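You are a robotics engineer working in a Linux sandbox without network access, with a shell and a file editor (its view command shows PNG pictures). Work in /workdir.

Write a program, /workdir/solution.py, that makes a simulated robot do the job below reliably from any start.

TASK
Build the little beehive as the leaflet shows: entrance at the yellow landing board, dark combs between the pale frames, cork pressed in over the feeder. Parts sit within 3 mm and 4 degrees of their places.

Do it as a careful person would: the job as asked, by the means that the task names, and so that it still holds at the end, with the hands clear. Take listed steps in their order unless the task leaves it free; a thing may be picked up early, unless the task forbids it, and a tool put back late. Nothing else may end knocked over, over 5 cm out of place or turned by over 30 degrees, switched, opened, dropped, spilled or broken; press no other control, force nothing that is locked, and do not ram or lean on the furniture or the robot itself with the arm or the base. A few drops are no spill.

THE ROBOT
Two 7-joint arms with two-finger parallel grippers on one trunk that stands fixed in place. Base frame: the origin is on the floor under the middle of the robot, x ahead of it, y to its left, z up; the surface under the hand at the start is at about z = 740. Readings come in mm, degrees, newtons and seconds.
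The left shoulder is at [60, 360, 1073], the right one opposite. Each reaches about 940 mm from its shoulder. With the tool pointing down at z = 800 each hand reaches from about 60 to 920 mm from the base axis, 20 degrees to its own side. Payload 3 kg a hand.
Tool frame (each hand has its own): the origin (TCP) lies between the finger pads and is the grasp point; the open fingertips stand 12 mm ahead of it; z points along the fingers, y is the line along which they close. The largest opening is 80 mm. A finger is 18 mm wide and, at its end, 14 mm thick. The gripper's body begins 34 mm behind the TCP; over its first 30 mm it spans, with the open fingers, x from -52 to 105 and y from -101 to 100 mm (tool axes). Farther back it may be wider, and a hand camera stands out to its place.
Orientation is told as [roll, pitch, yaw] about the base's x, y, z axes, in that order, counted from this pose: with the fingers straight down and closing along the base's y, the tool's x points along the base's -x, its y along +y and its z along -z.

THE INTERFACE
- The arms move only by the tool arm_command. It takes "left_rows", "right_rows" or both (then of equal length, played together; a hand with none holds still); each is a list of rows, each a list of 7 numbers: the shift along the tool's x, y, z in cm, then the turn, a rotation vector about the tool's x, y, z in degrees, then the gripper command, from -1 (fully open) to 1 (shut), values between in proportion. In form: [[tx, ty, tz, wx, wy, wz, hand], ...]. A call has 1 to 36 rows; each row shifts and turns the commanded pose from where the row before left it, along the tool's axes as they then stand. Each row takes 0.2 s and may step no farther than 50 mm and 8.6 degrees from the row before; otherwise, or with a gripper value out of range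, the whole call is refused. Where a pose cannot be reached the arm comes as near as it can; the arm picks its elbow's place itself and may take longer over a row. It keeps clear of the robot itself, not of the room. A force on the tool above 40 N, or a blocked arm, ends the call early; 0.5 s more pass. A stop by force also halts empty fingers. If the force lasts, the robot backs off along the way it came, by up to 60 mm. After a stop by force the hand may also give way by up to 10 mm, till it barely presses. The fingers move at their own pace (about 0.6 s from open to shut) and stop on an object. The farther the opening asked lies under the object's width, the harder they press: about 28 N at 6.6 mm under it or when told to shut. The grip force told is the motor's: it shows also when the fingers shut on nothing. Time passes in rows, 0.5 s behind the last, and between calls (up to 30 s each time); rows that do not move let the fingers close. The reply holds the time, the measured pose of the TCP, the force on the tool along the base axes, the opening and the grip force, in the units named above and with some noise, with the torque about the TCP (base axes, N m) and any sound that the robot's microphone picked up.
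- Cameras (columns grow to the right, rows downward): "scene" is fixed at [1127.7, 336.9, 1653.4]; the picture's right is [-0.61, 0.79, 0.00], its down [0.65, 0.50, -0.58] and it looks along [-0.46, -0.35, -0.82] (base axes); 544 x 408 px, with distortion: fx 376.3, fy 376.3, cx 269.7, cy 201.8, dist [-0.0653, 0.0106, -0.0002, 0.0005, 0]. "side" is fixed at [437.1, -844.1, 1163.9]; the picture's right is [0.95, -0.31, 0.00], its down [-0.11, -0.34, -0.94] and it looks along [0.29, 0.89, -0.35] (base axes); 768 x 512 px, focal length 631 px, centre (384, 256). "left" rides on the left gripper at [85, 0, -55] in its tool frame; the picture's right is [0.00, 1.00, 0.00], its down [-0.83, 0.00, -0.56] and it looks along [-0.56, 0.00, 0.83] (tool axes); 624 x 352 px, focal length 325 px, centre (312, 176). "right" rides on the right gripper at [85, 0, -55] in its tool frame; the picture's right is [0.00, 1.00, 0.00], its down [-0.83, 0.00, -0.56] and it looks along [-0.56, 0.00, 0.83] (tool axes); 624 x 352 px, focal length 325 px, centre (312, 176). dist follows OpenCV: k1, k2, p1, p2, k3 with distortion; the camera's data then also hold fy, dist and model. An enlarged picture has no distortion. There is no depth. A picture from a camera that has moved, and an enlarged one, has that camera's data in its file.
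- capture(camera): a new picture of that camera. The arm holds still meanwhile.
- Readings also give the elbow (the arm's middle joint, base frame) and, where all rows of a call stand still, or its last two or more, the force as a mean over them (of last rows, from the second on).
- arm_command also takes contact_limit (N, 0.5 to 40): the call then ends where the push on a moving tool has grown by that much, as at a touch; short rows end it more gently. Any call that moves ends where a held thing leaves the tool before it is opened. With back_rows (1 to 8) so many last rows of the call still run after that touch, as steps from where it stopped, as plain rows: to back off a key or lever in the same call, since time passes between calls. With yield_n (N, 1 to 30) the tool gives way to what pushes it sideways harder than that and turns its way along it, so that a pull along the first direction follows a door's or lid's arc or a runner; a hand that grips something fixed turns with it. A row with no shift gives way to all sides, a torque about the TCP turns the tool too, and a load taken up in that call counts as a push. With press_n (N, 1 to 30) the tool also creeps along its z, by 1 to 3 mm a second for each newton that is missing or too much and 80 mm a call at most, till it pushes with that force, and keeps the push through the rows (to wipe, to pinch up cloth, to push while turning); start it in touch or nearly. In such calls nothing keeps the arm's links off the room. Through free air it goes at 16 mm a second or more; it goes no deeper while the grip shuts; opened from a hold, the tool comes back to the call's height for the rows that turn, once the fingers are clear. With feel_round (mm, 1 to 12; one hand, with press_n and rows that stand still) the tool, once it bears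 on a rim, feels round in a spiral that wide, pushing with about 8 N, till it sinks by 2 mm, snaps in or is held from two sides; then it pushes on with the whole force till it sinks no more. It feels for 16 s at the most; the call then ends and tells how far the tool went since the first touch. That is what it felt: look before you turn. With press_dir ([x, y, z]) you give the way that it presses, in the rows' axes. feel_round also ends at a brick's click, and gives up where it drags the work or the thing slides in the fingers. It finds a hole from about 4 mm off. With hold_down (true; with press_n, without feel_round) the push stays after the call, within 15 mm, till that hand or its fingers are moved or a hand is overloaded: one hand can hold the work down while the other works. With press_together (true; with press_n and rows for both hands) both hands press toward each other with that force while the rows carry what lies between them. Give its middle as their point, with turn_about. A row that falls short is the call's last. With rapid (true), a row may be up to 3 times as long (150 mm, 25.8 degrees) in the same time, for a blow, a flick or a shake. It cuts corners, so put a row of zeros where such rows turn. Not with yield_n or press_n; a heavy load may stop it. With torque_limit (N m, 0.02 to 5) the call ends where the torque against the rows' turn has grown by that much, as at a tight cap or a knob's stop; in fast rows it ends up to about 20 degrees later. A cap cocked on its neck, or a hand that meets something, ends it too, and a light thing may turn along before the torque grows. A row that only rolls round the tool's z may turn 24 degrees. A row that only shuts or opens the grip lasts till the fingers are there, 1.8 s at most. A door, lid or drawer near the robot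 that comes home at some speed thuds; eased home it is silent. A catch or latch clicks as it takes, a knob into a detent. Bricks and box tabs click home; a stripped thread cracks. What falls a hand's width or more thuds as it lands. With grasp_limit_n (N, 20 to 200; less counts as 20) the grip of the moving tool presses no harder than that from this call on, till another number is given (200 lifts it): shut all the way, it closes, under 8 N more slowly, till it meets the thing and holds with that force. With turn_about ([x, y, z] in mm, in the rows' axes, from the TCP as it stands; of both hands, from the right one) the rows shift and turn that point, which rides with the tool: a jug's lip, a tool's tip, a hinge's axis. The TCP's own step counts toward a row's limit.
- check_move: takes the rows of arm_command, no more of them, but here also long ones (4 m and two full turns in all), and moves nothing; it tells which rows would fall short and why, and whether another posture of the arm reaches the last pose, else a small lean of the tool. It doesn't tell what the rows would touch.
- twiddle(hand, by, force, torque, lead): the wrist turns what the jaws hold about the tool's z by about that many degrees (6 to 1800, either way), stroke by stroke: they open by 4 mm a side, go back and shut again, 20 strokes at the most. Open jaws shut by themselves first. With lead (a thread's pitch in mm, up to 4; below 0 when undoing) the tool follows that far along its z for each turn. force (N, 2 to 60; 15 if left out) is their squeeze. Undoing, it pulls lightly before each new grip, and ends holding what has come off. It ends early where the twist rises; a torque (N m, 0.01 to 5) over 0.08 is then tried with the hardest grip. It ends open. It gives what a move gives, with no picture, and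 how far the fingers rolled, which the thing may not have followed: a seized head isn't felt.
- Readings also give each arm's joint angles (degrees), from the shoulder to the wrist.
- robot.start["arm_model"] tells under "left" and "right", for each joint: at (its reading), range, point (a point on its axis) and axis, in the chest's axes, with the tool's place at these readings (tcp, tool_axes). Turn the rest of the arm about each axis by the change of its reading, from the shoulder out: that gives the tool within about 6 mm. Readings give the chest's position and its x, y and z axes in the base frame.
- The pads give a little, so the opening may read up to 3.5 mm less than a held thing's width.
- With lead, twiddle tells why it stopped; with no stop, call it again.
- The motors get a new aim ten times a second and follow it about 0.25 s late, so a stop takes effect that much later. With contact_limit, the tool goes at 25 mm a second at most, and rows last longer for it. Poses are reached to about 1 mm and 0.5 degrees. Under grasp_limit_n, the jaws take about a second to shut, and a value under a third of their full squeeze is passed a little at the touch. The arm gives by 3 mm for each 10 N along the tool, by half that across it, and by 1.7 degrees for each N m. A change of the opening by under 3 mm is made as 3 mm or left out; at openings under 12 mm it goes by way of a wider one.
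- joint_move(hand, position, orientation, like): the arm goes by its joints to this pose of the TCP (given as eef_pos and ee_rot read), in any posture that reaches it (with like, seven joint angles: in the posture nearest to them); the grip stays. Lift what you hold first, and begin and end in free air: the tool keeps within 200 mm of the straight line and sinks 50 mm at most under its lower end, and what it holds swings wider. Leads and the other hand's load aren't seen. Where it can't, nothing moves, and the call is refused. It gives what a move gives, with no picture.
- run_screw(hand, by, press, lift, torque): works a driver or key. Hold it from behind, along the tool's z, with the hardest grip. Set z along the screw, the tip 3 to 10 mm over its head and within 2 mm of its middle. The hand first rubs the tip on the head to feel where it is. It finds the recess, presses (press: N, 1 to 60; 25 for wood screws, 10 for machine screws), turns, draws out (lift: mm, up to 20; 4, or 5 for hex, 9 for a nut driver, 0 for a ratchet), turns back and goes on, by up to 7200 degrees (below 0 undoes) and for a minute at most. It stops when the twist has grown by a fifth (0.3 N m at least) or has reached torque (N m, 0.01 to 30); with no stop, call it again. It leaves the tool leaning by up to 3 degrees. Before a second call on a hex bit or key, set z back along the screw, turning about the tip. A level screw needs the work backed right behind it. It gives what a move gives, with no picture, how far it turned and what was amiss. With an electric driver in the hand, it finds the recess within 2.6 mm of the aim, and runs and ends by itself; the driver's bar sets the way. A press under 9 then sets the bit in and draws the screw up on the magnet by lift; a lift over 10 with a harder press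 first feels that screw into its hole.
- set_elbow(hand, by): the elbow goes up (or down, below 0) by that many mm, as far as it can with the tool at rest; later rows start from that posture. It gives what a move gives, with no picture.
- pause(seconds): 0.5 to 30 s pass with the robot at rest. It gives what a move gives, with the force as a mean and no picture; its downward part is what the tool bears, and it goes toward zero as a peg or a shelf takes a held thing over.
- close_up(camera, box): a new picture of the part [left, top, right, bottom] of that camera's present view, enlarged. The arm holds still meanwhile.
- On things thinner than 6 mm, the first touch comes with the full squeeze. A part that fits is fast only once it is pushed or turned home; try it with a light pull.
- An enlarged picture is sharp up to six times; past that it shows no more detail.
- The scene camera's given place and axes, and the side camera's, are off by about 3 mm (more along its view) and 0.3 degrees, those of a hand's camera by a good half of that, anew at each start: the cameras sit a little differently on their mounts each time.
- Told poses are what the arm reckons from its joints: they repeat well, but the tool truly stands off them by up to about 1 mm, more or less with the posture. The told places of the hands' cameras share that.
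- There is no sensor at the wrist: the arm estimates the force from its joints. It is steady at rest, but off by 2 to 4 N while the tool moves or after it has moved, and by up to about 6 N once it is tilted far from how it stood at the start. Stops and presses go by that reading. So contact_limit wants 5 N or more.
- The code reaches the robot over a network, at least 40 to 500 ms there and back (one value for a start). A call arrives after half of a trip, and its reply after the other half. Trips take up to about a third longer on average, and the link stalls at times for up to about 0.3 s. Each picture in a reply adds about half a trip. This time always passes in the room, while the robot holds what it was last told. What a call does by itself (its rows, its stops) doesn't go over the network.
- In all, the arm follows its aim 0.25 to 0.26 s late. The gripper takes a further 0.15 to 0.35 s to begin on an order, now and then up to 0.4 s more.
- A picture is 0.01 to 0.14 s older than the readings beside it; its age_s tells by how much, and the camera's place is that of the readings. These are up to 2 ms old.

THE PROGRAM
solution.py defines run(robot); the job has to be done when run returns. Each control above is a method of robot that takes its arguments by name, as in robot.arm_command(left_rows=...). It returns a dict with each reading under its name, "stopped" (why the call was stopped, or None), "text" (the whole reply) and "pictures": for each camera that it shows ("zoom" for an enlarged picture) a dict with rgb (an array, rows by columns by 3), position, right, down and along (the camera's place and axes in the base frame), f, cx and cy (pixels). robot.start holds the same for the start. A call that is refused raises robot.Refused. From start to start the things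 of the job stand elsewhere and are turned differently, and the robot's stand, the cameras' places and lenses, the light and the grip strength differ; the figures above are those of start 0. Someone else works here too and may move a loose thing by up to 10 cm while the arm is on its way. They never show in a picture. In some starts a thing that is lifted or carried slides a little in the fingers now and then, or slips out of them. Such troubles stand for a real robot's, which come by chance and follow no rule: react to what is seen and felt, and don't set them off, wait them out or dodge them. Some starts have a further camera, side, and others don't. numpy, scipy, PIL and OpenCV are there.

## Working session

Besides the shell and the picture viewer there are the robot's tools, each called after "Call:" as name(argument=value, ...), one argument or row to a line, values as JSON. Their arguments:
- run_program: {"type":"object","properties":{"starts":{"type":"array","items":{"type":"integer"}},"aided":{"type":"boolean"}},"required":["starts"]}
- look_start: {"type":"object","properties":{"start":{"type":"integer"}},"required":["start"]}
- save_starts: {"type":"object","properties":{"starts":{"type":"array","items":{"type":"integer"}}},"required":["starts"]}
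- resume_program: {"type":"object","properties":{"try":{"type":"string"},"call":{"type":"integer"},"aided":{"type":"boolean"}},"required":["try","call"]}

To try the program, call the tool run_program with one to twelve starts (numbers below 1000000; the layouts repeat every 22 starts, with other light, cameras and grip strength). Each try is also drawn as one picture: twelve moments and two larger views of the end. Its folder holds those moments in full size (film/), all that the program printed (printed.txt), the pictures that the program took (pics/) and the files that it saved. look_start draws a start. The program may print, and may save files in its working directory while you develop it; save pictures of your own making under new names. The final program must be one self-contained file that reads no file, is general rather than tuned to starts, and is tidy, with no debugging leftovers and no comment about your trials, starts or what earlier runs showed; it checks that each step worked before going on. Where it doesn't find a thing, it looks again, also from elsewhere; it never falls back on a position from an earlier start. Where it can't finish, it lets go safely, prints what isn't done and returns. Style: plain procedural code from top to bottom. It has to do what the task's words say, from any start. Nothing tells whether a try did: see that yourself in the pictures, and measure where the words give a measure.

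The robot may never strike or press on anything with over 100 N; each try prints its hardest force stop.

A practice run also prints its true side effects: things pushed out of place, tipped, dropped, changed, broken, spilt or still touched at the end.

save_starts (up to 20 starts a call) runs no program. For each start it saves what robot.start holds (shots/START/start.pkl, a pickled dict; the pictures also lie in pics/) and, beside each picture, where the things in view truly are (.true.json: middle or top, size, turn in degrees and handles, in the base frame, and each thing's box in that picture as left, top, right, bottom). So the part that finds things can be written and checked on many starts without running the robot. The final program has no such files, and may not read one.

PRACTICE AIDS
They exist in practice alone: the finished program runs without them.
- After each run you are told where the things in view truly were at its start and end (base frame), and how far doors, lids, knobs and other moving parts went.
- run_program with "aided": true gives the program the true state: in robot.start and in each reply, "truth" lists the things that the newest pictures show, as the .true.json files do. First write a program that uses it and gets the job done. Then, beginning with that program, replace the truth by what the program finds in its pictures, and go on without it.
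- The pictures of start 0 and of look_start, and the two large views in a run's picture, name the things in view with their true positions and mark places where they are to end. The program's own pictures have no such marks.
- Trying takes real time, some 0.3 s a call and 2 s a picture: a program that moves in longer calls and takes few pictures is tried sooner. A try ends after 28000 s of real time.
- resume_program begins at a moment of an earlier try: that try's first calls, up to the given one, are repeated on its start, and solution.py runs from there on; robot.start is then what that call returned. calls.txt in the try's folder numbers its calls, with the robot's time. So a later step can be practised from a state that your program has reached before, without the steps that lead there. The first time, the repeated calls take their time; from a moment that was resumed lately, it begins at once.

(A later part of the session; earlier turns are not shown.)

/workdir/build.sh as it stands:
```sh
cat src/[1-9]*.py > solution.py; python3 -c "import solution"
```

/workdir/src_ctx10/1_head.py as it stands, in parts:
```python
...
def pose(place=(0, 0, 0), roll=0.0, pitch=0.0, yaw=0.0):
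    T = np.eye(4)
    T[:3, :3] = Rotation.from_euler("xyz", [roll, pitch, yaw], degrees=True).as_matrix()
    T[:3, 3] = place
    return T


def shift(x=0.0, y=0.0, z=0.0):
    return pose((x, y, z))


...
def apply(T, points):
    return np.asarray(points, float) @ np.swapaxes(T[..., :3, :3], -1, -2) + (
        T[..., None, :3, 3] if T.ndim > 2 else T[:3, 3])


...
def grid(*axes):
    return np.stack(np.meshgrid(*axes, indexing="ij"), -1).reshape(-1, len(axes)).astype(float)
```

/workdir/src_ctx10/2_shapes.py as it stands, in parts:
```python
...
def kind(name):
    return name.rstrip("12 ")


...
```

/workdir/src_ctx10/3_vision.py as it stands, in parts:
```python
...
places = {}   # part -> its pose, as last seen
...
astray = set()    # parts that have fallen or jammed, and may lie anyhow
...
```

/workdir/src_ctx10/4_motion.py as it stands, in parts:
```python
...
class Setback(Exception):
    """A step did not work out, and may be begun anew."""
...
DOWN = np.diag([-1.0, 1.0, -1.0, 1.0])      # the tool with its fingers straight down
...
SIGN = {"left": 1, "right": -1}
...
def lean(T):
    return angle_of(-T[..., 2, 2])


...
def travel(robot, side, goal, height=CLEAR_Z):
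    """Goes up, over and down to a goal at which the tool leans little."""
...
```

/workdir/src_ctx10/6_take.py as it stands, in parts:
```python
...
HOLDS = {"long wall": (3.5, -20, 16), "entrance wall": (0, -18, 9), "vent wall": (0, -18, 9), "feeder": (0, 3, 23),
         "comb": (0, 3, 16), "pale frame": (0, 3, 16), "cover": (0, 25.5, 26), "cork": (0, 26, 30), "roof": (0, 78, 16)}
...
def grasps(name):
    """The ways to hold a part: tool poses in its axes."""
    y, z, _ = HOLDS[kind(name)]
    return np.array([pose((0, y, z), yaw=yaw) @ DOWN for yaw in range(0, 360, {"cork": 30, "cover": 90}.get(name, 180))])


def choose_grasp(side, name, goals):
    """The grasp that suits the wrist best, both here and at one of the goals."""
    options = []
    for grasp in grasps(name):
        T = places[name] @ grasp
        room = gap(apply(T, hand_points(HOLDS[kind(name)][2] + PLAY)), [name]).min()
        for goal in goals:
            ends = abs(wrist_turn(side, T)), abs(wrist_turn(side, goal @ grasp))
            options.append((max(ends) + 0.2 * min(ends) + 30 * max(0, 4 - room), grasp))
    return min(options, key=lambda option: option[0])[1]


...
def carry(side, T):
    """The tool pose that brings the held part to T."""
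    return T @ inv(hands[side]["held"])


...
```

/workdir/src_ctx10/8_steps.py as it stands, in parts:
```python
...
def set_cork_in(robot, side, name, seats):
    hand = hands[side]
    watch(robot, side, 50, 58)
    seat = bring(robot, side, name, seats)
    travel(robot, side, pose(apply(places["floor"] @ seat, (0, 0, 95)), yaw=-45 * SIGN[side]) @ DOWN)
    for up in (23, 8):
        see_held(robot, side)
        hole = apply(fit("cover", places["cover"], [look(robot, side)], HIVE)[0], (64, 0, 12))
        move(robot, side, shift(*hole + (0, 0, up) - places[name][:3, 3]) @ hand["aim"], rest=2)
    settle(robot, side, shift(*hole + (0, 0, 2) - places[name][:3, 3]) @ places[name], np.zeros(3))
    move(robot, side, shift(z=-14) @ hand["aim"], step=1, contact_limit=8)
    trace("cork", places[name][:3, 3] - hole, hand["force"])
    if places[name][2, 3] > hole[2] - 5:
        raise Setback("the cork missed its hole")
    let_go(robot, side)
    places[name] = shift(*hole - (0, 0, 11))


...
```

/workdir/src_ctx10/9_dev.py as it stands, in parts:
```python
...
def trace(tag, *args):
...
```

Call:
run_program(
  starts=[72,73,74,75],
)

```text
start 72: the program ran to its end; ended at 707 s after 378 calls; force stops 0; side effects: none; picture: runs/040_start72/film.png
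truly, at the start (base frame, mm): hive floor middle [872.0, -4.0, 802.0], turned -79.0 degrees; long wall middle [815.0, 264.0, 802.0], turned 120.0 degrees; long wall middle [860.0, 290.0, 802.0], turned 120.0 degrees; entrance wall middle [728.0, 214.0, 802.0], turned -60.0 degrees; vent wall middle [773.0, 240.0, 802.0], turned -60.0 degrees; foundation frame middle [639.0, -346.0, 794.0], turned -2.0 degrees; comb frame middle [644.0, -196.0, 794.0], turned -2.0 degrees; comb frame middle [646.0, -146.0, 794.0], turned -2.0 degrees; foundation frame middle [640.0, -296.0, 794.0], turned -2.0 degrees; frame feeder middle [642.0, -246.0, 794.0], turned -2.0 degrees; inner cover middle [668.0, 15.0, 757.0], turned -90.0 degrees; hive roof middle [863.0, -289.0, 780.0], turned -94.0 degrees; cork middle [573.0, 167.0, 752.0], turned -115.0 degrees; slotted stand middle [642.0, -246.0, 754.0], turned -2.0 degrees; slotted stand middle [795.0, 253.0, 754.0], turned -60.0 degrees
truly, at the end (base frame, mm): hive floor middle [691.0, 17.0, 802.0], turned -100.0 degrees; long wall middle [626.0, 9.0, 812.0], turned -100.0 degrees; long wall middle [749.0, -12.0, 812.0], turned 80.0 degrees; entrance wall middle [703.0, 93.0, 812.0], turned -10.0 degrees; vent wall middle [671.0, -96.0, 812.0], turned -10.0 degrees; foundation frame middle [682.0, -33.0, 812.0], turned -9.0 degrees; comb frame middle [693.0, 29.0, 812.0], turned -10.0 degrees; comb frame middle [687.0, -1.0, 812.0], turned -9.0 degrees; foundation frame middle [698.0, 61.0, 812.0], turned -9.0 degrees; frame feeder middle [677.0, -64.0, 812.0], turned -10.0 degrees; inner cover middle [687.0, -2.0, 876.0], turned -100.0 degrees; hive roof middle [687.0, -1.0, 893.0], turned -100.0 degrees; cork middle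 [676.0, -65.0, 873.0], turned -106.0 degrees
The hive is built.

start 73: the program ran to its end; ended at 800 s after 401 calls; force stops 0; side effects: none; picture: runs/040_start73/film.png
truly, at the start (base frame, mm): hive floor middle [878.0, 16.0, 802.0], turned -96.0 degrees; long wall middle [781.0, 331.0, 802.0], turned 126.0 degrees; long wall middle [823.0, 362.0, 802.0], turned 126.0 degrees; entrance wall middle [700.0, 272.0, 802.0], turned -54.0 degrees; vent wall middle [742.0, 303.0, 802.0], turned -54.0 degrees; foundation frame middle [608.0, -413.0, 794.0], turned -3.0 degrees; comb frame middle [615.0, -263.0, 794.0], turned -3.0 degrees; comb frame middle [618.0, -213.0, 794.0], turned -3.0 degrees; foundation frame middle [610.0, -363.0, 794.0], turned -3.0 degrees; frame feeder middle [613.0, -313.0, 794.0], turned -3.0 degrees; inner cover middle [696.0, 5.0, 757.0], turned -90.0 degrees; hive roof middle [841.0, -308.0, 780.0], turned -106.0 degrees; cork middle [612.0, 175.0, 752.0], turned -101.0 degrees; slotted stand middle [613.0, -313.0, 754.0], turned -3.0 degrees
truly, at the end (base frame, mm): hive floor middle [668.0, 8.0, 802.0], turned -100.0 degrees; long wall middle [603.0, 0.0, 812.0], turned -100.0 degrees; long wall middle [726.0, -22.0, 812.0], turned 80.0 degrees; entrance wall middle [681.0, 84.0, 812.0], turned -10.0 degrees; vent wall middle [648.0, -106.0, 812.0], turned -10.0 degrees; foundation frame middle [676.0, 52.0, 812.0], turned -10.0 degrees; comb frame middle [665.0, -11.0, 812.0], turned -10.0 degrees; comb frame middle [670.0, 20.0, 812.0], turned -10.0 degrees; foundation frame middle [659.0, -43.0, 812.0], turned -10.0 degrees; frame feeder middle [654.0, -74.0, 812.0], turned -10.0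 degrees; inner cover middle [664.0, -11.0, 876.0], turned -100.0 degrees; hive roof middle [664.0, -11.0, 893.0], turned -100.0 degrees; cork middle [653.0, -74.0, 873.0], turned -67.0 degrees
Setback: the fingers missed the cork
The hive is built.

start 74: the program ran to its end; ended at 792 s after 406 calls; force stops 0; side effects: none; picture: runs/040_start74/film.png
truly, at the start (base frame, mm): hive floor middle [852.0, -2.0, 802.0], turned -107.0 degrees; long wall middle [810.0, 332.0, 802.0], turned 119.0 degrees; long wall middle [856.0, 358.0, 802.0], turned 119.0 degrees; entrance wall middle [723.0, 283.0, 802.0], turned -61.0 degrees; vent wall middle [768.0, 309.0, 802.0], turned -61.0 degrees; foundation frame middle [621.0, -425.0, 794.0], turned -2.0 degrees; comb frame middle [626.0, -275.0, 794.0], turned -2.0 degrees; comb frame middle [627.0, -225.0, 794.0], turned -2.0 degrees; foundation frame middle [623.0, -375.0, 794.0], turned -2.0 degrees; frame feeder middle [624.0, -325.0, 794.0], turned -2.0 degrees; inner cover middle [637.0, 26.0, 757.0], turned -91.0 degrees; hive roof middle [844.0, -294.0, 780.0], turned -88.0 degrees; cork middle [591.0, 227.0, 752.0], turned -106.0 degrees; slotted stand middle [624.0, -325.0, 754.0], turned -2.0 degrees
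truly, at the end (base frame, mm): hive floor middle [671.0, 28.0, 802.0], turned -100.0 degrees; long wall middle [605.0, 20.0, 812.0], turned -100.0 degrees; long wall middle [729.0, -2.0, 812.0], turned 80.0 degrees; entrance wall middle [685.0, 103.0, 812.0], turned -10.0 degrees; vent wall middle [650.0, -86.0, 812.0], turned -10.0 degrees; foundation frame middle [678.0, 72.0, 812.0], turned 170.0 degrees; comb frame middle [667.0, 8.0, 812.0], turned -10.0 degrees; comb frame middle [673.0, 40.0, 812.0], turned -11.0 degrees; foundation frame middle [662.0, -23.0, 812.0], turned -10.0 degrees; frame feeder middle [655.0, -53.0, 812.0], turned -10.0 degrees; inner cover middle [667.0, 9.0, 876.0], turned -100.0 degrees; hive roof middle [667.0, 9.0, 893.0], turned -100.0 degrees; cork middle [656.0, -54.0, 873.0], turned -77.0 degrees
Setback: the roof slipped out of the fingers
The hive is built.

start 75: the program ran to its end; ended at 1052 s after 485 calls; force stops 0; side effects: none; picture: runs/040_start75/film.png
truly, at the start (base frame, mm): hive floor middle [857.0, -12.0, 802.0], turned -88.0 degrees; long wall middle [768.0, 295.0, 802.0], turned 90.0 degrees; long wall middle [820.0, 294.0, 802.0], turned 90.0 degrees; entrance wall middle [668.0, 296.0, 802.0], turned -90.0 degrees; vent wall middle [720.0, 295.0, 802.0], turned -90.0 degrees; foundation frame middle [622.0, -418.0, 794.0], turned -4.0 degrees; comb frame middle [631.0, -268.0, 794.0], turned -4.0 degrees; comb frame middle [635.0, -218.0, 794.0], turned -4.0 degrees; foundation frame middle [625.0, -368.0, 794.0], turned -4.0 degrees; frame feeder middle [628.0, -318.0, 794.0], turned -4.0 degrees; inner cover middle [645.0, -41.0, 757.0], turned -85.0 degrees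; hive roof middle [821.0, -302.0, 780.0], turned -92.0 degrees; cork middle [603.0, 128.0, 752.0], turned -111.0 degrees; slotted stand middle [628.0, -318.0, 754.0], turned -4.0 degrees; slotted stand middle [746.0, 295.0, 754.0], turned -90.0 degrees
truly, at the end (base frame, mm): hive floor middle [667.0, -12.0, 802.0], turned -100.0 degrees; long wall middle [602.0, -21.0, 812.0], turned -100.0 degrees; long wall middle [725.0, -42.0, 812.0], turned 80.0 degrees; entrance wall middle [680.0, 64.0, 812.0], turned -10.0 degrees; vent wall middle [647.0, -126.0, 812.0], turned -10.0 degrees; foundation frame middle [675.0, 32.0, 812.0], turned 170.0 degrees; comb frame middle [664.0, -31.0, 812.0], turned -10.0 degrees; comb frame middle [669.0, -1.0, 812.0], turned -10.0 degrees; foundation frame middle [658.0, -63.0, 812.0], turned -10.0 degrees; frame feeder middle [652.0, -95.0, 812.0], turned -10.0 degrees; inner cover middle [662.0, -31.0, 876.0], turned -100.0 degrees; hive roof middle [664.0, -30.0, 893.0], turned -100.0 degrees; cork middle [651.0, -94.0, 873.0], turned 3.0 degrees
Setback: the pale frame 2 slipped out of the fingers
Setback: the pale frame 2 slipped out of the fingers
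Setback: there is no way to the cork
The hive is built.
```

View /workdir/runs/040_start75/film.png

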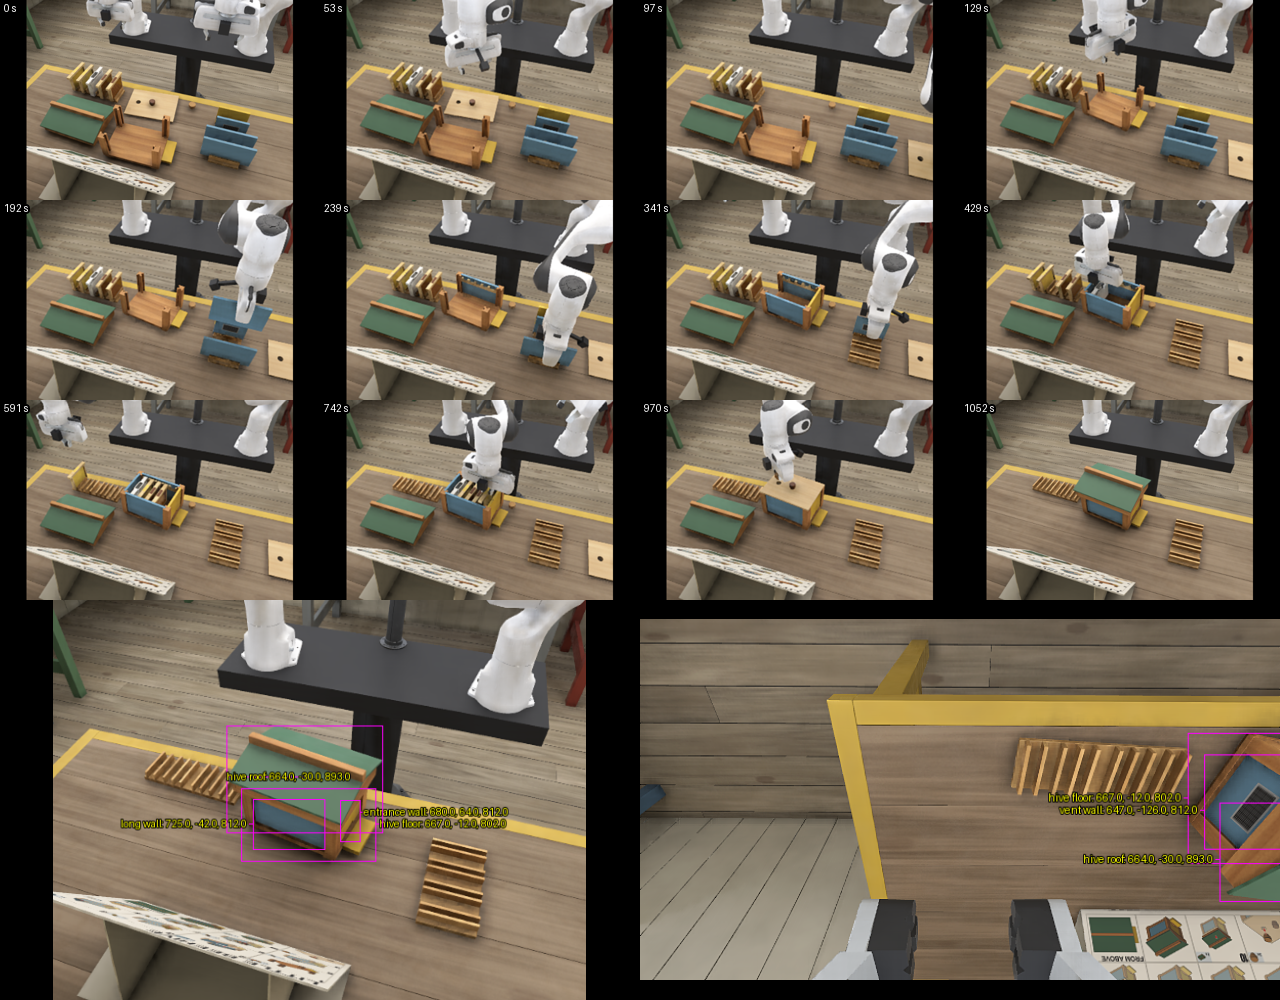

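```bash
cd /workdir && cp solution.py final_040.py; ls runs/040_start73; grep -n -i "snap\|thud" runs/040_start7*/calls.txt | cut -c1-200 | head -30; sed -n 300,345p runs/040_start73/calls.txt | cut -c1-170
```

```text
calls.txt
film
film.png
pics
printed.txt
solution.py
300 614.4 s capture
301 614.8 s close_up
302 617.2 s arm_command
303 618.5 s arm_command
304 619.9 s arm_command
305 625.2 s arm_command
306 625.4 s capture
307 625.8 s close_up
308 628.3 s arm_command
309 629.6 s arm_command
310 631.8 s arm_command
311 632.0 s capture
312 632.4 s close_up
313 638.5 s arm_command
314 643.5 s arm_command
315 643.7 s capture
316 646.6 s arm_command
317 646.9 s capture
318 650.2 s arm_command
319 652.2 s arm_command
320 653.8 s arm_command
321 656.3 s arm_command
322 662.0 s arm_command
323 662.2 s capture
324 662.6 s close_up
325 664.9 s arm_command
326 665.1 s capture
327 665.5 s close_up
328 668.0 s arm_command
329 670.3 s arm_command
330 671.6 s arm_command
331 673.2 s arm_command
332 675.3 s arm_command
333 675.5 s capture
334 675.9 s close_up
335 680.2 s arm_command
336 680.4 s capture
337 683.3 s arm_command
338 683.5 s capture
339 686.8 s arm_command
340 688.6 s arm_command
341 689.9 s arm_command
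342 691.6 s arm_command
343 695.5 s arm_command
344 697.2 s arm_command
345 697.4 s capture
```

```bash
cd /workdir && sh build.sh && cat lg.sh rec.sh
```

```text
#!/bin/sh
# lg.sh RUN from to
grep -v " option " runs/$1/printed.txt | sed -E 's/ +/ /g; s/\. / /g; s/ t[0-9.]+ / /; s/\[ /[/g; s/ \]/]/g' | awk -v f=$2 -v t=$3 '{s=$1; if (substr(s,1,1)=="#") n=substr(s,2)+0; if (n>=f && n<=t && NF>0) print}' | cut -c1-${4:-175}
#!/bin/sh
grep -E "PLAN|INJECT|Setback|RECOVER|Stopped|Traceback|Error|locate|proper|makeshift|ways|slide|nudge|hindrance|neighbour|refused|not back| seat " runs/$1/printed.txt | sed -E 's/(ways [0-9.]*) .*/\1/; s/ +/ /g; s/\. / /g' | awk -v f=${2:-0} '{n=substr($1,2)+0; if (n>=f) on=1; if (on) print}' | grep -v " seat " | cut -c1-${3:-170}
```

Call:
run_program(
  starts=[73,75],
  aided=true,
)

```text
start 73: the program ran to its end; ended at 788 s after 393 calls; force stops 0; side effects: none; picture: runs/041_start73/film.png
truly, at the start (base frame, mm): hive floor middle [878.0, 16.0, 802.0], turned -96.0 degrees; long wall middle [781.0, 331.0, 802.0], turned 126.0 degrees; long wall middle [823.0, 362.0, 802.0], turned 126.0 degrees; entrance wall middle [700.0, 272.0, 802.0], turned -54.0 degrees; vent wall middle [742.0, 303.0, 802.0], turned -54.0 degrees; foundation frame middle [608.0, -413.0, 794.0], turned -3.0 degrees; comb frame middle [615.0, -263.0, 794.0], turned -3.0 degrees; comb frame middle [618.0, -213.0, 794.0], turned -3.0 degrees; foundation frame middle [610.0, -363.0, 794.0], turned -3.0 degrees; frame feeder middle [613.0, -313.0, 794.0], turned -3.0 degrees; inner cover middle [696.0, 5.0, 757.0], turned -90.0 degrees; hive roof middle [841.0, -308.0, 780.0], turned -106.0 degrees; cork middle [612.0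, 175.0, 752.0], turned -101.0 degrees; slotted stand middle [613.0, -313.0, 754.0], turned -3.0 degrees
truly, at the end (base frame, mm): hive floor middle [691.0, 27.0, 802.0], turned -100.0 degrees; long wall middle [626.0, 18.0, 812.0], turned -100.0 degrees; long wall middle [750.0, -3.0, 812.0], turned 80.0 degrees; entrance wall middle [704.0, 103.0, 812.0], turned -10.0 degrees; vent wall middle [672.0, -87.0, 812.0], turned -10.0 degrees; foundation frame middle [699.0, 71.0, 812.0], turned -10.0 degrees; comb frame middle [688.0, 8.0, 812.0], turned -9.0 degrees; comb frame middle [694.0, 38.0, 812.0], turned -10.0 degrees; foundation frame middle [682.0, -23.0, 812.0], turned -9.0 degrees; frame feeder middle [677.0, -56.0, 812.0], turned -9.0 degrees; inner cover middle [687.0, 8.0, 876.0], turned -100.0 degrees; hive roof middle [688.0, 8.0, 893.0], turned -99.0 degrees; cork middle [676.0, -55.0, 873.0], turned -46.0 degrees
1    0.     0.2] err [-0.3 -0.5  0.7 -0.1  0.  -0.2] F [-0.6  2.2  0.5] w 27.9 
The hive is built.

start 75: the program ran to its end; ended at 940 s after 457 calls; force stops 0; side effects: none; picture: runs/041_start75/film.png
truly, at the start (base frame, mm): hive floor middle [857.0, -12.0, 802.0], turned -88.0 degrees; long wall middle [768.0, 295.0, 802.0], turned 90.0 degrees; long wall middle [820.0, 294.0, 802.0], turned 90.0 degrees; entrance wall middle [668.0, 296.0, 802.0], turned -90.0 degrees; vent wall middle [720.0, 295.0, 802.0], turned -90.0 degrees; foundation frame middle [622.0, -418.0, 794.0], turned -4.0 degrees; comb frame middle [631.0, -268.0, 794.0], turned -4.0 degrees; comb frame middle [635.0, -218.0, 794.0], turned -4.0 degrees; foundation frame middle [625.0, -368.0, 794.0], turned -4.0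 degrees; frame feeder middle [628.0, -318.0, 794.0], turned -4.0 degrees; inner cover middle [645.0, -41.0, 757.0], turned -85.0 degrees; hive roof middle [821.0, -302.0, 780.0], turned -92.0 degrees; cork middle [603.0, 128.0, 752.0], turned -111.0 degrees; slotted stand middle [628.0, -318.0, 754.0], turned -4.0 degrees; slotted stand middle [746.0, 295.0, 754.0], turned -90.0 degrees
truly, at the end (base frame, mm): hive floor middle [669.0, -13.0, 802.0], turned -99.0 degrees; long wall middle [603.0, -22.0, 812.0], turned -99.0 degrees; long wall middle [727.0, -43.0, 812.0], turned 81.0 degrees; entrance wall middle [681.0, 62.0, 812.0], turned -9.0 degrees; vent wall middle [649.0, -127.0, 812.0], turned -9.0 degrees; foundation frame middle [676.0, 31.0, 812.0], turned -9.0 degrees; comb frame middle [665.0, -32.0, 812.0], turned -9.0 degrees; comb frame middle [670.0, -1.0, 812.0], turned -9.0 degrees; foundation frame middle [659.0, -63.0, 812.0], turned -9.0 degrees; frame feeder middle [655.0, -95.0, 812.0], turned -10.0 degrees; inner cover middle [664.0, -31.0, 876.0], turned -99.0 degrees; hive roof middle [665.0, -31.0, 893.0], turned -100.0 degrees; cork middle [654.0, -94.0, 873.0], turned 4.0 degrees
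2    0.1    0. ] err [-0.4 -0.3  0.2 -0.2  0.1  0. ] F [ 1.5  3.7 -1.8] w 27.7 
The hive is built.
```

```bash
cd /workdir && sh rec.sh 041_start73; sh rec.sh 041_start75; grep -n "STEP cork" runs/041_start7[35]/printed.txt; n=$(grep "STEP cork" runs/041_start73/printed.txt | tail -1 | sed 's/#//; s/ .*//'); sh lg.sh 041_start73 $n $((n+14))
```

```text
Setback: the floor is not where it was
Setback: the floor is not where it was
Setback: there is no way to the cork
#360 RECOVER cork
#368 locate cork [ 603.7 128.8 740.1 3.5 0.1 -100.4] 0.83 
#368 proper inf [ 0 0 26 180 0 180.] [0 0 0 0 0 0.] 16.00 0.00
#368 makeshift 20.51 [ 0 0 18 -180 15 -165.] [0 0 0 0 0 0.] 16.00 0.00 [ 780 440 758 -180 15 -165.]
#396 locate cork [780.3 440 739.8 1 -1.8 -0.2] 0.87 
#396 proper 2.98 [ 0 0 26 180 0 120.] [0 0 0 0 0 0.] 16.00 0.00
runs/041_start73/printed.txt:374:#332 STEP cork
runs/041_start75/printed.txt:381:#336 STEP cork
#332 hive right [686.5 7.3 739.8 -0 0 -99.7] 0.90
#332 measure cover [0.4 -1.04 0.53 0.03 0.05 -0.2] 0.96 each [0.97 0.96 0 0.95] [687.3 8.1 739.8 -0 -0 -99.6]
#332 seat cover 1.08
#332 STEP cork
 #333 l n11 [611.3 174.3 979.5 0 0 -102.8] err [-0.5 0.3 0.5 0 -0 -0.2] F [-0.2 -2 0.6] w 46.0 
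#334 confirm cork [611.4 175 740 -0 0 47.6] 0.83 [611.1 174.9 740 0 0 47]
 #335 l n9 [612 174.9 816.2 -0.2 0.1 -102.3] err [0 0.7 -0.2 0.2 0.1 -0.1] F [-0.5 -0.8 1.7] w 46.0 
#336 confirm cork [611.4 174.7 740 -0 0 49.4] 0.83 [611.4 175 740 0 0 47.6]
 #337 l n8 [611.9 174.9 766.1 -0.2 0.1 -100.5] err [0.3 0.5 -0.1 0.2 0.1 -0.1] F [-0.4 -0.3 1.8] w 46.0 
 #338 l n1 [611.9 174.9 766.1 -0.2 0.1 -100.5] err [0.3 0.5 -0.1 0.2 0.1 -0.1] F [-0.4 -0.3 1.7] w 27.9 
 #339 l n4 [611.5 174.9 794.6 -0.2 0.1 -100.5] err [0.2 0.1 -0.6 0.2 0.1 -0.1] F [-0.3 0.2 -1.8] w 27.9 
 #340 l n9 [611.6 174.8 980.7 -0.2 0.1 -100.5] err [0.1 0.2 -0.7 0.2 0.1 -0.1] F [-1.1 0.7 -1.2] w 27.9 
 #341 l n13 [676.8 -54.9 954.6 -0.1 0.1 -45.3] err [-0.1 0.2 0.2 0.1 0.1 0.3] F [-0.9 0.4 0.8] w 27.9 
#343 hive right [686.6 7.4 739.8 -0 0 -99.7] 0.95
#343 measure cork [-0.79 -0 0.38 -0.9 1.85 -0.05] 0.86 each [0.92 0 0 0.94] [687 7.7 739.9 -0 0 -99.7]
 #345 l n3 [674.6 -54.2 919.8 -0.1 0.1 -45.3] err [0.2 -0.1 0.1 0.1 0.1 0.2] F [-0.2 1.1 1] w 27.9 
```

```bash
cd /workdir && sh lg.sh 041_start75 336 368 150; grep -n "Setback" runs/041_start7[35]/printed.txt; sh lg.sh 041_start73 24 52 150
```

```text
#336 hive right [665.5 -31.9 739.8 0 0 -99.5] 0.93
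#336 measure cover [0.77 -0.01 0.77 0.01 0.02 -0.01] 0.89 each [0.98 0.95 0 0.93] [665.5 -30.9 739.8 -0 -0 -99.5]
#336 seat cover 0.95
#336 STEP cork
 #337 l n11 [602.8 129.2 980.5 0.2 -0.2 -66.7] err [0.2 0.3 -0.5 -0.2 -0.2 0.2] F [0.8 0 0.8] w 46.1 
#338 confirm cork [602.7 129 740 0 -0 -97.4] 0.83 [602.6 128.8 740 0 0 -96.5]
 #339 l n9 [604.5 127.4 824.4 0 -1.5 -67.6] err [-2.2 1 -8.4 0 -1.5 0.2] F [-1.5 1.3 16.7] w 46.1 
#340 confirm cork [603.1 129.1 740 0 -0 -98.4] 0.98 [602.7 129 740 0 0 -97.4]
 #341 l n8 [606.3 126.6 823.9 0.3 -2.5 -68.5] err [-3.5 2.1 -57.9 -0.3 -2.5 0.1] F [2 0.3 2.6] w 46.1 stopped in row 2 (left hand): the force on the t
 #342 l n2 [604.9 127.4 824.6 0.2 -1.1 -67.5] err [-2.3 1.4 -8.6 -0.2 -1.1 0.1] F [0.8 -0.9 18.1] w 46.1 
 #343 l n9 [603 129.1 979.5 -0.1 0.2 -68.1] err [-0 -0.1 0.5 0.1 0.2 -0.3] F [0.5 -0.7 0.1] w 46.1 
#344 confirm cork [602.8 129.3 740 0 -0 -98.4] 0.81 [603.1 129.1 740 0 0 -98.4]
 #345 l n9 [604.5 127.8 824.2 0.2 -1.6 -68.4] err [-2 1 -8.2 -0.2 -1.6 0] F [-2.3 1.6 18.9] w 46.1 
#346 confirm cork [603.1 129.3 740 0 -0 -99.4] 0.93 [602.8 129.3 740 0 0 -98.4]
 #347 l n8 [607.6 127.1 823.5 0.6 -3.4 -69.5] err [-3.7 3.4 -57.5 -0.6 -3.4 0.1] F [1.8 0.8 2.5] w 46.1 stopped in row 2 (left hand): the force on the
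 #348 l n2 [605.5 128.7 825 0 -0.9 -68.5] err [-1.5 2.3 -9 0 -0.9 0.1] F [2.6 4.2 19.2] w 46.1 
 #349 l n9 [603.3 127.5 979.4 -0.2 0.6 -69.5] err [-1.8 -0.5 0.6 0.2 0.6 0.1] F [1.7 -0.3 0.2] w 46.1 
#350 confirm cork [602.5 129.2 740 -0 -0 -99.7] 0.86 [603.1 129.3 740 0 0 -99.4]
 #351 l n9 [604.1 128 824.6 0.1 -1.2 -69.7] err [-1.7 1.1 -8.6 -0.1 -1.2 0] F [-1.1 0.6 18.4] w 46.1 
#352 confirm cork [603.2 129.1 740 0 -0 -99.4] 0.97 [602.5 129.2 740 0 0 -99.7]
 #353 l n8 [606.8 127 823.6 0.6 -3.2 -70.2] err [-3.2 2.6 -57.6 -0.6 -3.2 0.8] F [1.3 -0.1 2.8] w 46.1 stopped in row 2 (left hand): the force on the 
 #354 l n2 [604.9 128.1 824.9 0 -1.2 -69.6] err [-1.8 1.8 -8.9 -0 -1.2 -0.1] F [2.4 0.6 18.6] w 46.1 
 #355 l n9 [603.3 126.7 979.2 -0.1 0.6 -69.1] err [-2.3 -0.8 0.8 0.1 0.6 -0.3] F [0.4 -0.1 0.5] w 46.1 
#356 confirm cork [602.7 128.9 740 0 -0 -99.8] 0.85 [603.2 129.1 740 0 0 -99.4]
 #357 l n9 [603.8 128 824.7 0.2 -1 -69.9] err [-1.2 0.7 -8.7 -0.2 -1 0.1] F [-2.5 0.8 20] w 46.1 
#358 confirm cork [603.3 129.1 740 0 -0 -100.3] 0.93 [602.7 128.9 740 0 0 -99.8]
 #359 l n8 [605.2 127 824.2 0.4 -2.2 -70.2] err [-2.6 1 -58.2 -0.4 -2.2 -0.1] F [-0.3 0.9 4.1] w 46.1 stopped in row 2 (left hand): the force on the t
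 #360 l n2 [604.6 127.9 824.7 0.3 -1 -69.9] err [-1.6 1.4 -8.7 -0.3 -1 0.1] F [-1.7 0.2 18.4] w 46.1 
Setback: there is no way to the cork
#360 RECOVER cork
 #361 l n13 [604 128 979.9 0 0.6 -69.7] err [-1.3 0.9 0.1 0 0.6 -0.1] F [1.5 0 0.2] w 46.1 
 #362 r n17 [469.8 -519.6 1129.3 0 -0.2 -0.2] err [0.2 0.4 0.7 0 -0.2 0.2] F [1.5 0.8 0.5] w 79.7 
 #363 l n14 [668.2 202.9 1084.2 -0.7 -2.6 -129.7] err [-0.8 2.3 0.1 0.7 0.4 -0.3] F [1.3 0.4 0.1] w 79.9 
 #365 l n18 [589.5 144.6 1099.1 0.2 11.2 -50.1] err [-1.8 -0.7 -0.3 -0.2 0.2 0.1] F [1.3 -0.2 0.3] w 79.9 
 #367 l n20 [489.7 47.4 1067.4 0.4 -10.9 35] err [-0.4 -1.8 0.2 -0.4 0.1 0] F [1.1 -1 0.8] w 79.9 
#368 hive left [663.8 -31.5 739.9 0 0 -99.7] 0.76
#368 locate cork [603.7 128.8 740.1 3.5 0.1 -100.4] 0.83 
#368 proper inf [0 0 26 180 0 180.] [0 0 0 0 0 0.] 16.00 0.00
#368 makeshift 20.51 [0 0 18 -180 15 -165.] [0 0 0 0 0 0.] 16.00 0.00 [780 440 758 -180 15 -165.]
runs/041_start75/printed.txt:45:Setback: the floor is not where it was
runs/041_start75/printed.txt:52:Setback: the floor is not where it was
runs/041_start75/printed.txt:406:Setback: there is no way to the cork
 #24 l n1 [695.6 4.9 766.4 0 0 -89.6] err [0.1 0.4 -0.9 0 0 -0.2] F [-0.6 0.1 2] w 26.0 
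 #25 l n4 [696.1 5.1 794.1 0 0 -89.6] err [0.3 0.9 -0.6 0 0 -0.2] F [0 -0.7 -2.5] w 26.0 
 #26 l n9 [695.3 4.7 980.4 0 0 -89.6] err [-0.1 0.1 -0.4 0 0 -0.2] F [0.1 -0.9 -2.9] w 26.0 
 #27 l n27 [761.9 579.8 790.9 0.2 -0.2 -0.4] err [-1.9 -0.2 -0.4 -0.2 -0.2 0.4] F [0.1 -1.5 0.2] w 26.0 
 #28 l n10 [761.7 580.3 766.2 0 -0.2 -0.1] err [-1.7 0.3 -1.7 0 -0.2 0.1] F [0.4 -0.8 5.5] w 26.0 
 #29 l n1 [761.5 580.3 766.2 -0.1 -0.2 -0.1] err [-1.5 0.3 -1.7 0.1 -0.2 0.1] F [1 0 2.] w 38.0 
 #30 l n3 [761.1 579.9 794.7 0 -0.2 -0.1] err [-1.1 -0.1 -0.2 0 -0.2 0.1] F [0.6 0 0.5] w 38.0 
#30 STEP floor
 #31 l n25 [795.8 98.7 990.8 0 -9.8 -5.6] err [-0.5 0.2 -1.1 -0 0.2 -0.1] F [0 1.5 0.7] w 50.0 
#32 confirm floor [875.9 -2.5 739.7 -0 0 -95.6] 0.92 [875 -4.9 740 0 0 -95.7]
 #33 l n7 [812.5 99.4 902.4 -0.3 -10.2 -5.6] err [-0.9 0.3 -1.3 0.3 -0.2 0] F [-0.4 0.7 0.7] w 50.0 
#34 confirm floor [876.1 -2.7 739.8 -0 0 -95.6] 0.89 [875.9 -2.5 740 0 0 -95.6]
 #35 l n8 [821.5 98 853 -0.3 -10.2 -5.6] err [-1.1 -0.1 -0.8 0.3 -0.2 0] F [0.7 0.1 1.4] w 50.0 
 #36 l n1 [821.5 98.2 853 -0.1 -10.1 -5.7] err [-1.1 0.1 -0.8 0.1 -0.1 0.1] F [0.9 0.1 1.7] w 23.9 
 #37 l n25 [639 114.7 851.6 0 -10.3 -9.8] err [-1.4 0.1 0.7 -0 -0.3 -0.2] F [1.7 0.4 0] w 23.9 
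 #38 l n1 [639.1 114.6 851.7 0 -10.3 -9.8] err [-1.6 0 0.6 -0 -0.3 -0.2] F [1.7 0.1 -0.1] w 50.0 
 #39 l n8 [630.1 116.1 900.8 0 -10.3 -9.9] err [-1.1 -0 0.6 -0 -0.3 -0.1] F [0.8 0 -1] w 50.0 
 #40 l n21 [676.8 4 1022.8 -0.3 2.8 59.8] err [-1.2 -0.3 -0.5 0.3 -0.2 0.2] F [-0.9 -0.8 1.3] w 50.0 
 #42 l n16 [581.1 28.6 1049.4 0.2 -11.2 0.1] err [-1.5 -0 0.2 -0.2 -0.2 -0.1] F [0.2 -0.6 -1.1] w 50.0 
 #44 l n17 [681 56.6 1022 -0.2 3 -70.1] err [0 0.5 0.3 0.2 0 0.1] F [-1.2 0.1 0.9] w 50.0 
 #46 l n17 [756.8 107.1 1049.7 -0.1 -11 -139.9] err [-0.1 -0.3 -0.4 0.1 -0 -0.1] F [-1.1 -0.9 0.8] w 50.0 
#47 confirm floor [688.9 9.8 739.9 -0 0 -99.6] 0.81 [687.5 9.9 740 0 0 -99.8]
#47 calibrate left floor [688.6 9.5 740 -0 0 -99.7] [1.61 0.05 -1.32 -0.06 0.17 -0.01] [0.88 0.78 0.88 0.83]
 #48 l n25 [470 520.2 1130.2 0.1 0.2 0.1] err [0 0.2 -0.2 -0.1 0.2 -0.1] F [-0.1 -1.6 -0.7] w 50.0 
 #49 r n24 [715.2 9.4 1022.4 0 3 140] err [0.5 -0.6 -0.1 -0 0 0] F [1.1 0.4 1.2] w 80.0 
 #51 r n17 [654.8 -77 1049.5 0.1 -11 69.9] err [0.4 -1.2 -0.3 -0.1 -0 0.1] F [0.1 1.9 -0.3] w 80.0 
```

```bash
cd /workdir && sh lg.sh 041_start75 28 44 150; ls runs/040_start73/pics | sed -n '/^33[5-9]/p;/^34[0-9]/p'; cat tile.py
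```

```text
 #28 l n10 [760.9 559.9 765.3 -0.1 0 -90] err [-0.1 0.9 -0.8 0.1 -0 -0] F [0.5 0.5 2.8] w 25.9 
 #29 l n1 [760.6 559.9 764.3 -0.1 0 -90] err [-0.1 0.6 0.2 0.1 -0 -0] F [1.1 0.9 -0.6] w 38.0 
 #30 l n4 [760.7 560.1 795.2 -0.1 0 -90] err [0.1 0.7 -0.7 0.1 -0 -0] F [0.7 0.8 0.9] w 38.0 
#30 STEP floor
 #31 l n26 [762.4 63.4 990 0 -10.1 1.5] err [-0.7 0.2 -0.2 0 -0.1 0.1] F [1.3 0.1 1.1] w 50.0 
#32 confirm floor [857.3 -30.2 739.8 0 0 -88.4] 0.86 [853.7 -29.2 740 0 0 -88.4]
 #33 l n7 [780.4 62.8 901.2 0 -10.1 1.5] err [0.5 0.2 -0.2 0 -0.1 0.1] F [1.2 -0.8 0.6] w 50.0 
#34 confirm floor [858.8 -29.8 740 0 0 -88.7] 0.09 [857.3 -30.2 740 0 0 -88.4]
Setback: the floor is not where it was
 #35 l n8 [781.1 63.2 980.1 0 -10.1 1.5] err [-0.2 0.6 -0.1 0 -0.1 0.1] F [0.5 0.3 1.2] w 50.0 
 #36 l n4 [765.2 62.5 990 0 -10.1 1.5] err [0.1 0.3 -0.1 0 -0.1 0.1] F [0.1 -0.4 0.4] w 50.0 
#37 confirm floor [858.8 -28.7 740 0 0 -89.7] 0.08 [857.3 -30.2 740 0 0 -88.4]
#37 find floor [819.8 38.8 740 0 0 -88.1] 0.43
 #38 l n11 [686.1 57.1 1138.4 -0.2 9.9 -0.1] err [-1 1 -0.5 0.2 -0.1 0.1] F [-0.1 0.7 1.1] w 50.0 
#39 find floor [814.1 38.1 739.8 0 0 -88.8] 0.75
Setback: the floor is not where it was
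 #40 l n2 [686.1 57.1 1138.4 -0.2 9.9 -0.1] err [-0.7 0.7 -0.3 0.1 -0.1 0.1] F [-0.1 0.7 1.1] w 50.0 
 #41 l n11 [747.4 132.2 991.8 0 0.4 1.2] err [-0.2 0.5 0 0 0.4 -0] F [0.2 0.8 -0.1] w 50.0 
#42 confirm floor [814.4 38.1 739.7 -0 0 -88.8] 0.88 [814.1 38.1 740 0 0 -88.8]
 #43 l n7 [747.4 132.1 901.2 0.2 0 1.2] err [0 0.5 0.6 -0.2 -0 -0] F [0.1 0 0.1] w 50.0 
#44 confirm floor [814.8 37.9 739.9 0 0 -88.7] 0.90 [814.4 38.1 740 0 0 -88.8]
335_zoom.json
335_zoom.png
337_right.json
337_right.png
338_zoom.json
338_zoom.png
340_right.json
340_right.png
341_zoom.json
341_zoom.png
347_right.json
347_right.png
348_zoom.json
348_zoom.png
import sys,cv2,numpy as np,glob
# tile.py RUN out cols scale id...
run,out,cols,scale=sys.argv[1],sys.argv[2],int(sys.argv[3]),float(sys.argv[4])
ims=[]
for i in sys.argv[5:]:
    f=sorted(glob.glob(f'runs/{run}/pics/{int(i):03d}_*.png'))[0]
    im=cv2.imread(f); im=cv2.resize(im,(int(624*scale),int(352*scale)),interpolation=cv2.INTER_CUBIC)
    cv2.putText(im,f.split('/')[-1][:-4],(5,16),0,0.5,(0,0,255),1); ims.append(im)
while len(ims)%cols: ims.append(np.zeros_like(ims[0]))
cv2.imwrite(f'v/{out}.png',np.vstack([np.hstack(ims[k:k+cols]) for k in range(0,len(ims),cols)]))
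```

```bash
cd /workdir && ls runs/040_start73/pics | grep png | tail -42 | tr '\n' ' '; sed -n 345,402p runs/040_start73/calls.txt | awk '{printf "%s:%s:%s ", $1,$2,substr($4,1,3)}'
```

```text
322_right.png 323_zoom.png 326_right.png 328_right.png 334_right.png 335_zoom.png 337_right.png 338_zoom.png 340_right.png 341_zoom.png 347_right.png 348_zoom.png 352_right.png 353_zoom.png 356_left.png 358_left.png 365_left.png 366_zoom.png 368_left.png 369_zoom.png 375_left.png 376_zoom.png 378_left.png 380_left.png 388_left.png 390_left.png 392_left.png 398_left.png 399_zoom.png 400_left.png 402_left.png 403_zoom.png 404_left.png 421_left.png 424_right.png 426_right.png 433_right.png 434_zoom.png 436_right.png 437_zoom.png 443_right.png 444_zoom.png 345:697.4:cap 346:700.4:arm 347:700.6:cap 348:703.4:arm 349:703.6:cap 350:706.9:arm 351:708.7:arm 352:710.2:arm 353:712.8:arm 354:716.1:arm 355:716.3:cap 356:716.7:clo 357:717.8:cap 358:719.4:arm 359:719.6:cap 360:720.0:clo 361:721.1:cap 362:722.6:arm 363:724.0:arm 364:727.9:arm 365:729.2:arm 366:730.6:arm 367:731.9:arm 368:733.0:arm 369:734.3:arm 370:738.1:arm 371:740.0:arm 372:741.9:arm 373:743.8:arm 374:745.8:arm 375:747.3:arm 376:750.2:arm 377:750.4:cap 378:755.2:arm 379:760.1:arm 380:760.3:cap 381:762.9:arm 382:763.1:cap 383:766.4:arm 384:767.8:arm 385:769.3:arm 386:771.6:arm 387:775.3:arm 388:775.6:cap 389:775.9:clo 390:778.2:arm 391:778.5:cap 392:778.8:clo 393:781.2:arm 394:785.1:arm 395:786.7:arm 396:788.0:arm 397:789.3:arm 398:789.5:cap 399:789.9:clo 400:795.0:arm 401:799.7:arm 
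```

```bash
cd /workdir && python3 tile.py 040_start73 t 2 0.8 378 380 388 390
```

```text
(no output)
```

View /workdir/v/t.png

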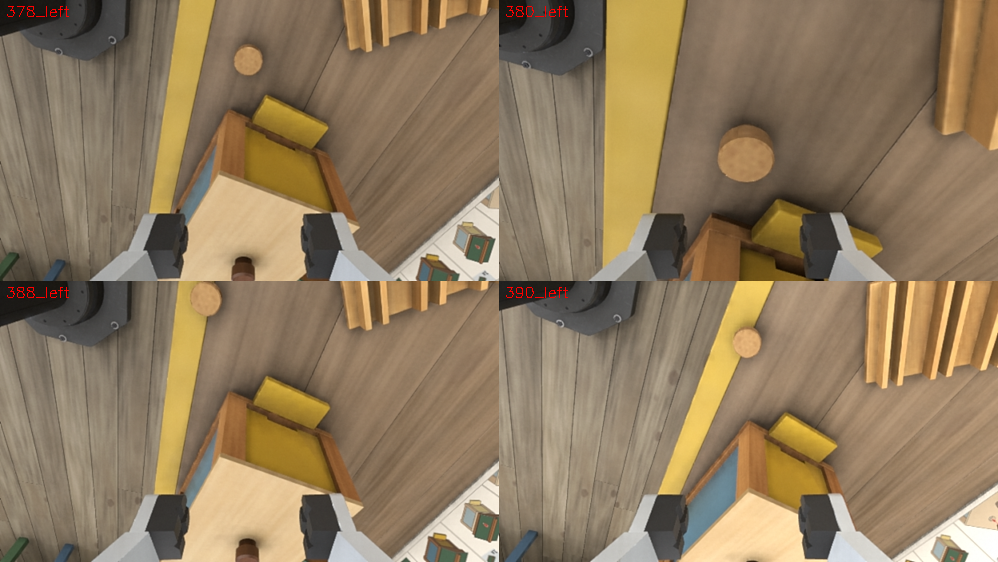

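```bash
cd /workdir && python3 - <<'E'
import re
p='src/6_take.py'; s=open(p).read()
s=s.replace('''    y, z, _ = HOLDS[kind(name)]
    return np.array([pose((0, y, z), yaw=yaw) @ DOWN for yaw in range(0, 360, {"cork": 30, "cover": 90}.get(name, 180))])
''','''    y, z, _ = HOLDS[kind(name)]
    ways = grid([0, -18, 18] if name == "cork" else [0], np.arange(0, 360, {"cork": 15, "cover": 90}.get(name, 180)))
    return np.array([pose((0, y, z), pitch=pitch, yaw=yaw) @ DOWN for pitch, yaw in ways])
''')
s=s.replace('''    """The grasp that suits the wrist best, both here and at one of the goals."""''','''    """The grasp that leaves the hand room and suits the wrist best, both here and at one of the goals."""''')
s=s.replace('''            options.append((max(ends) + 0.2 * min(ends) + 30 * max(0, 4 - room), grasp))
    return min(options, key=lambda option: option[0])[1]
''','''            options.append((max(ends) + 0.2 * min(ends) + 4 * lean(T) + 30 * max(0, 4 - room), room, grasp))
    _, room, grasp = min(options, key=lambda option: option[0])
    trace("grasp", name, room, grasp)
    if room < -1:
        astray.add(name)
        raise Setback(f"there is no room for the hand at the {name}")
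    return grasp
''')
open(p,'w').write(s)
p='src/8_steps.py'; s=open(p).read()
s=s.replace('''    travel(robot, side, pose(apply(places["floor"] @ seat, (0, 0, 95)), yaw=-45 * SIGN[side]) @ DOWN)
''','''    travel(robot, side, carry(side, places["floor"] @ shift(z=69) @ seat))
''')
open(p,'w').write(s)
E
grep -n "grasps(" src/*.py
```

```text
src/6_take.py:10:def grasps(name):
src/6_take.py:20:    for grasp in grasps(name):
src/7_recover.py:50:def proper_grasps(name):
src/7_recover.py:53:    return (shifts(slides)[:, None] @ grasps(name)).reshape(-1, 4, 4), np.repeat(abs(slides) @ (1, 1, 3), len(grasps(name)))
src/7_recover.py:58:    (options, prices), width = proper_grasps(name), HOLDS[kind(name)][2]
src/7_recover.py:114:def second_grasps(name, grasp, width):
src/7_recover.py:116:    options, prices = proper_grasps(name)
src/7_recover.py:138:                passed = price + passing + second_grasps(name, grasp, width)[1].min()
src/7_recover.py:156:    options, prices = second_grasps(name, inv(hand["held"]), hand["opening"])
src/7_recover.py:365:        if gaps[other] < within and release_for(side, other, grasps(other)[0], HOLDS[kind(other)][2])[0] < TOO_HARD:
```

```bash
cd /workdir && sh build.sh
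```

```text
(no output)
```

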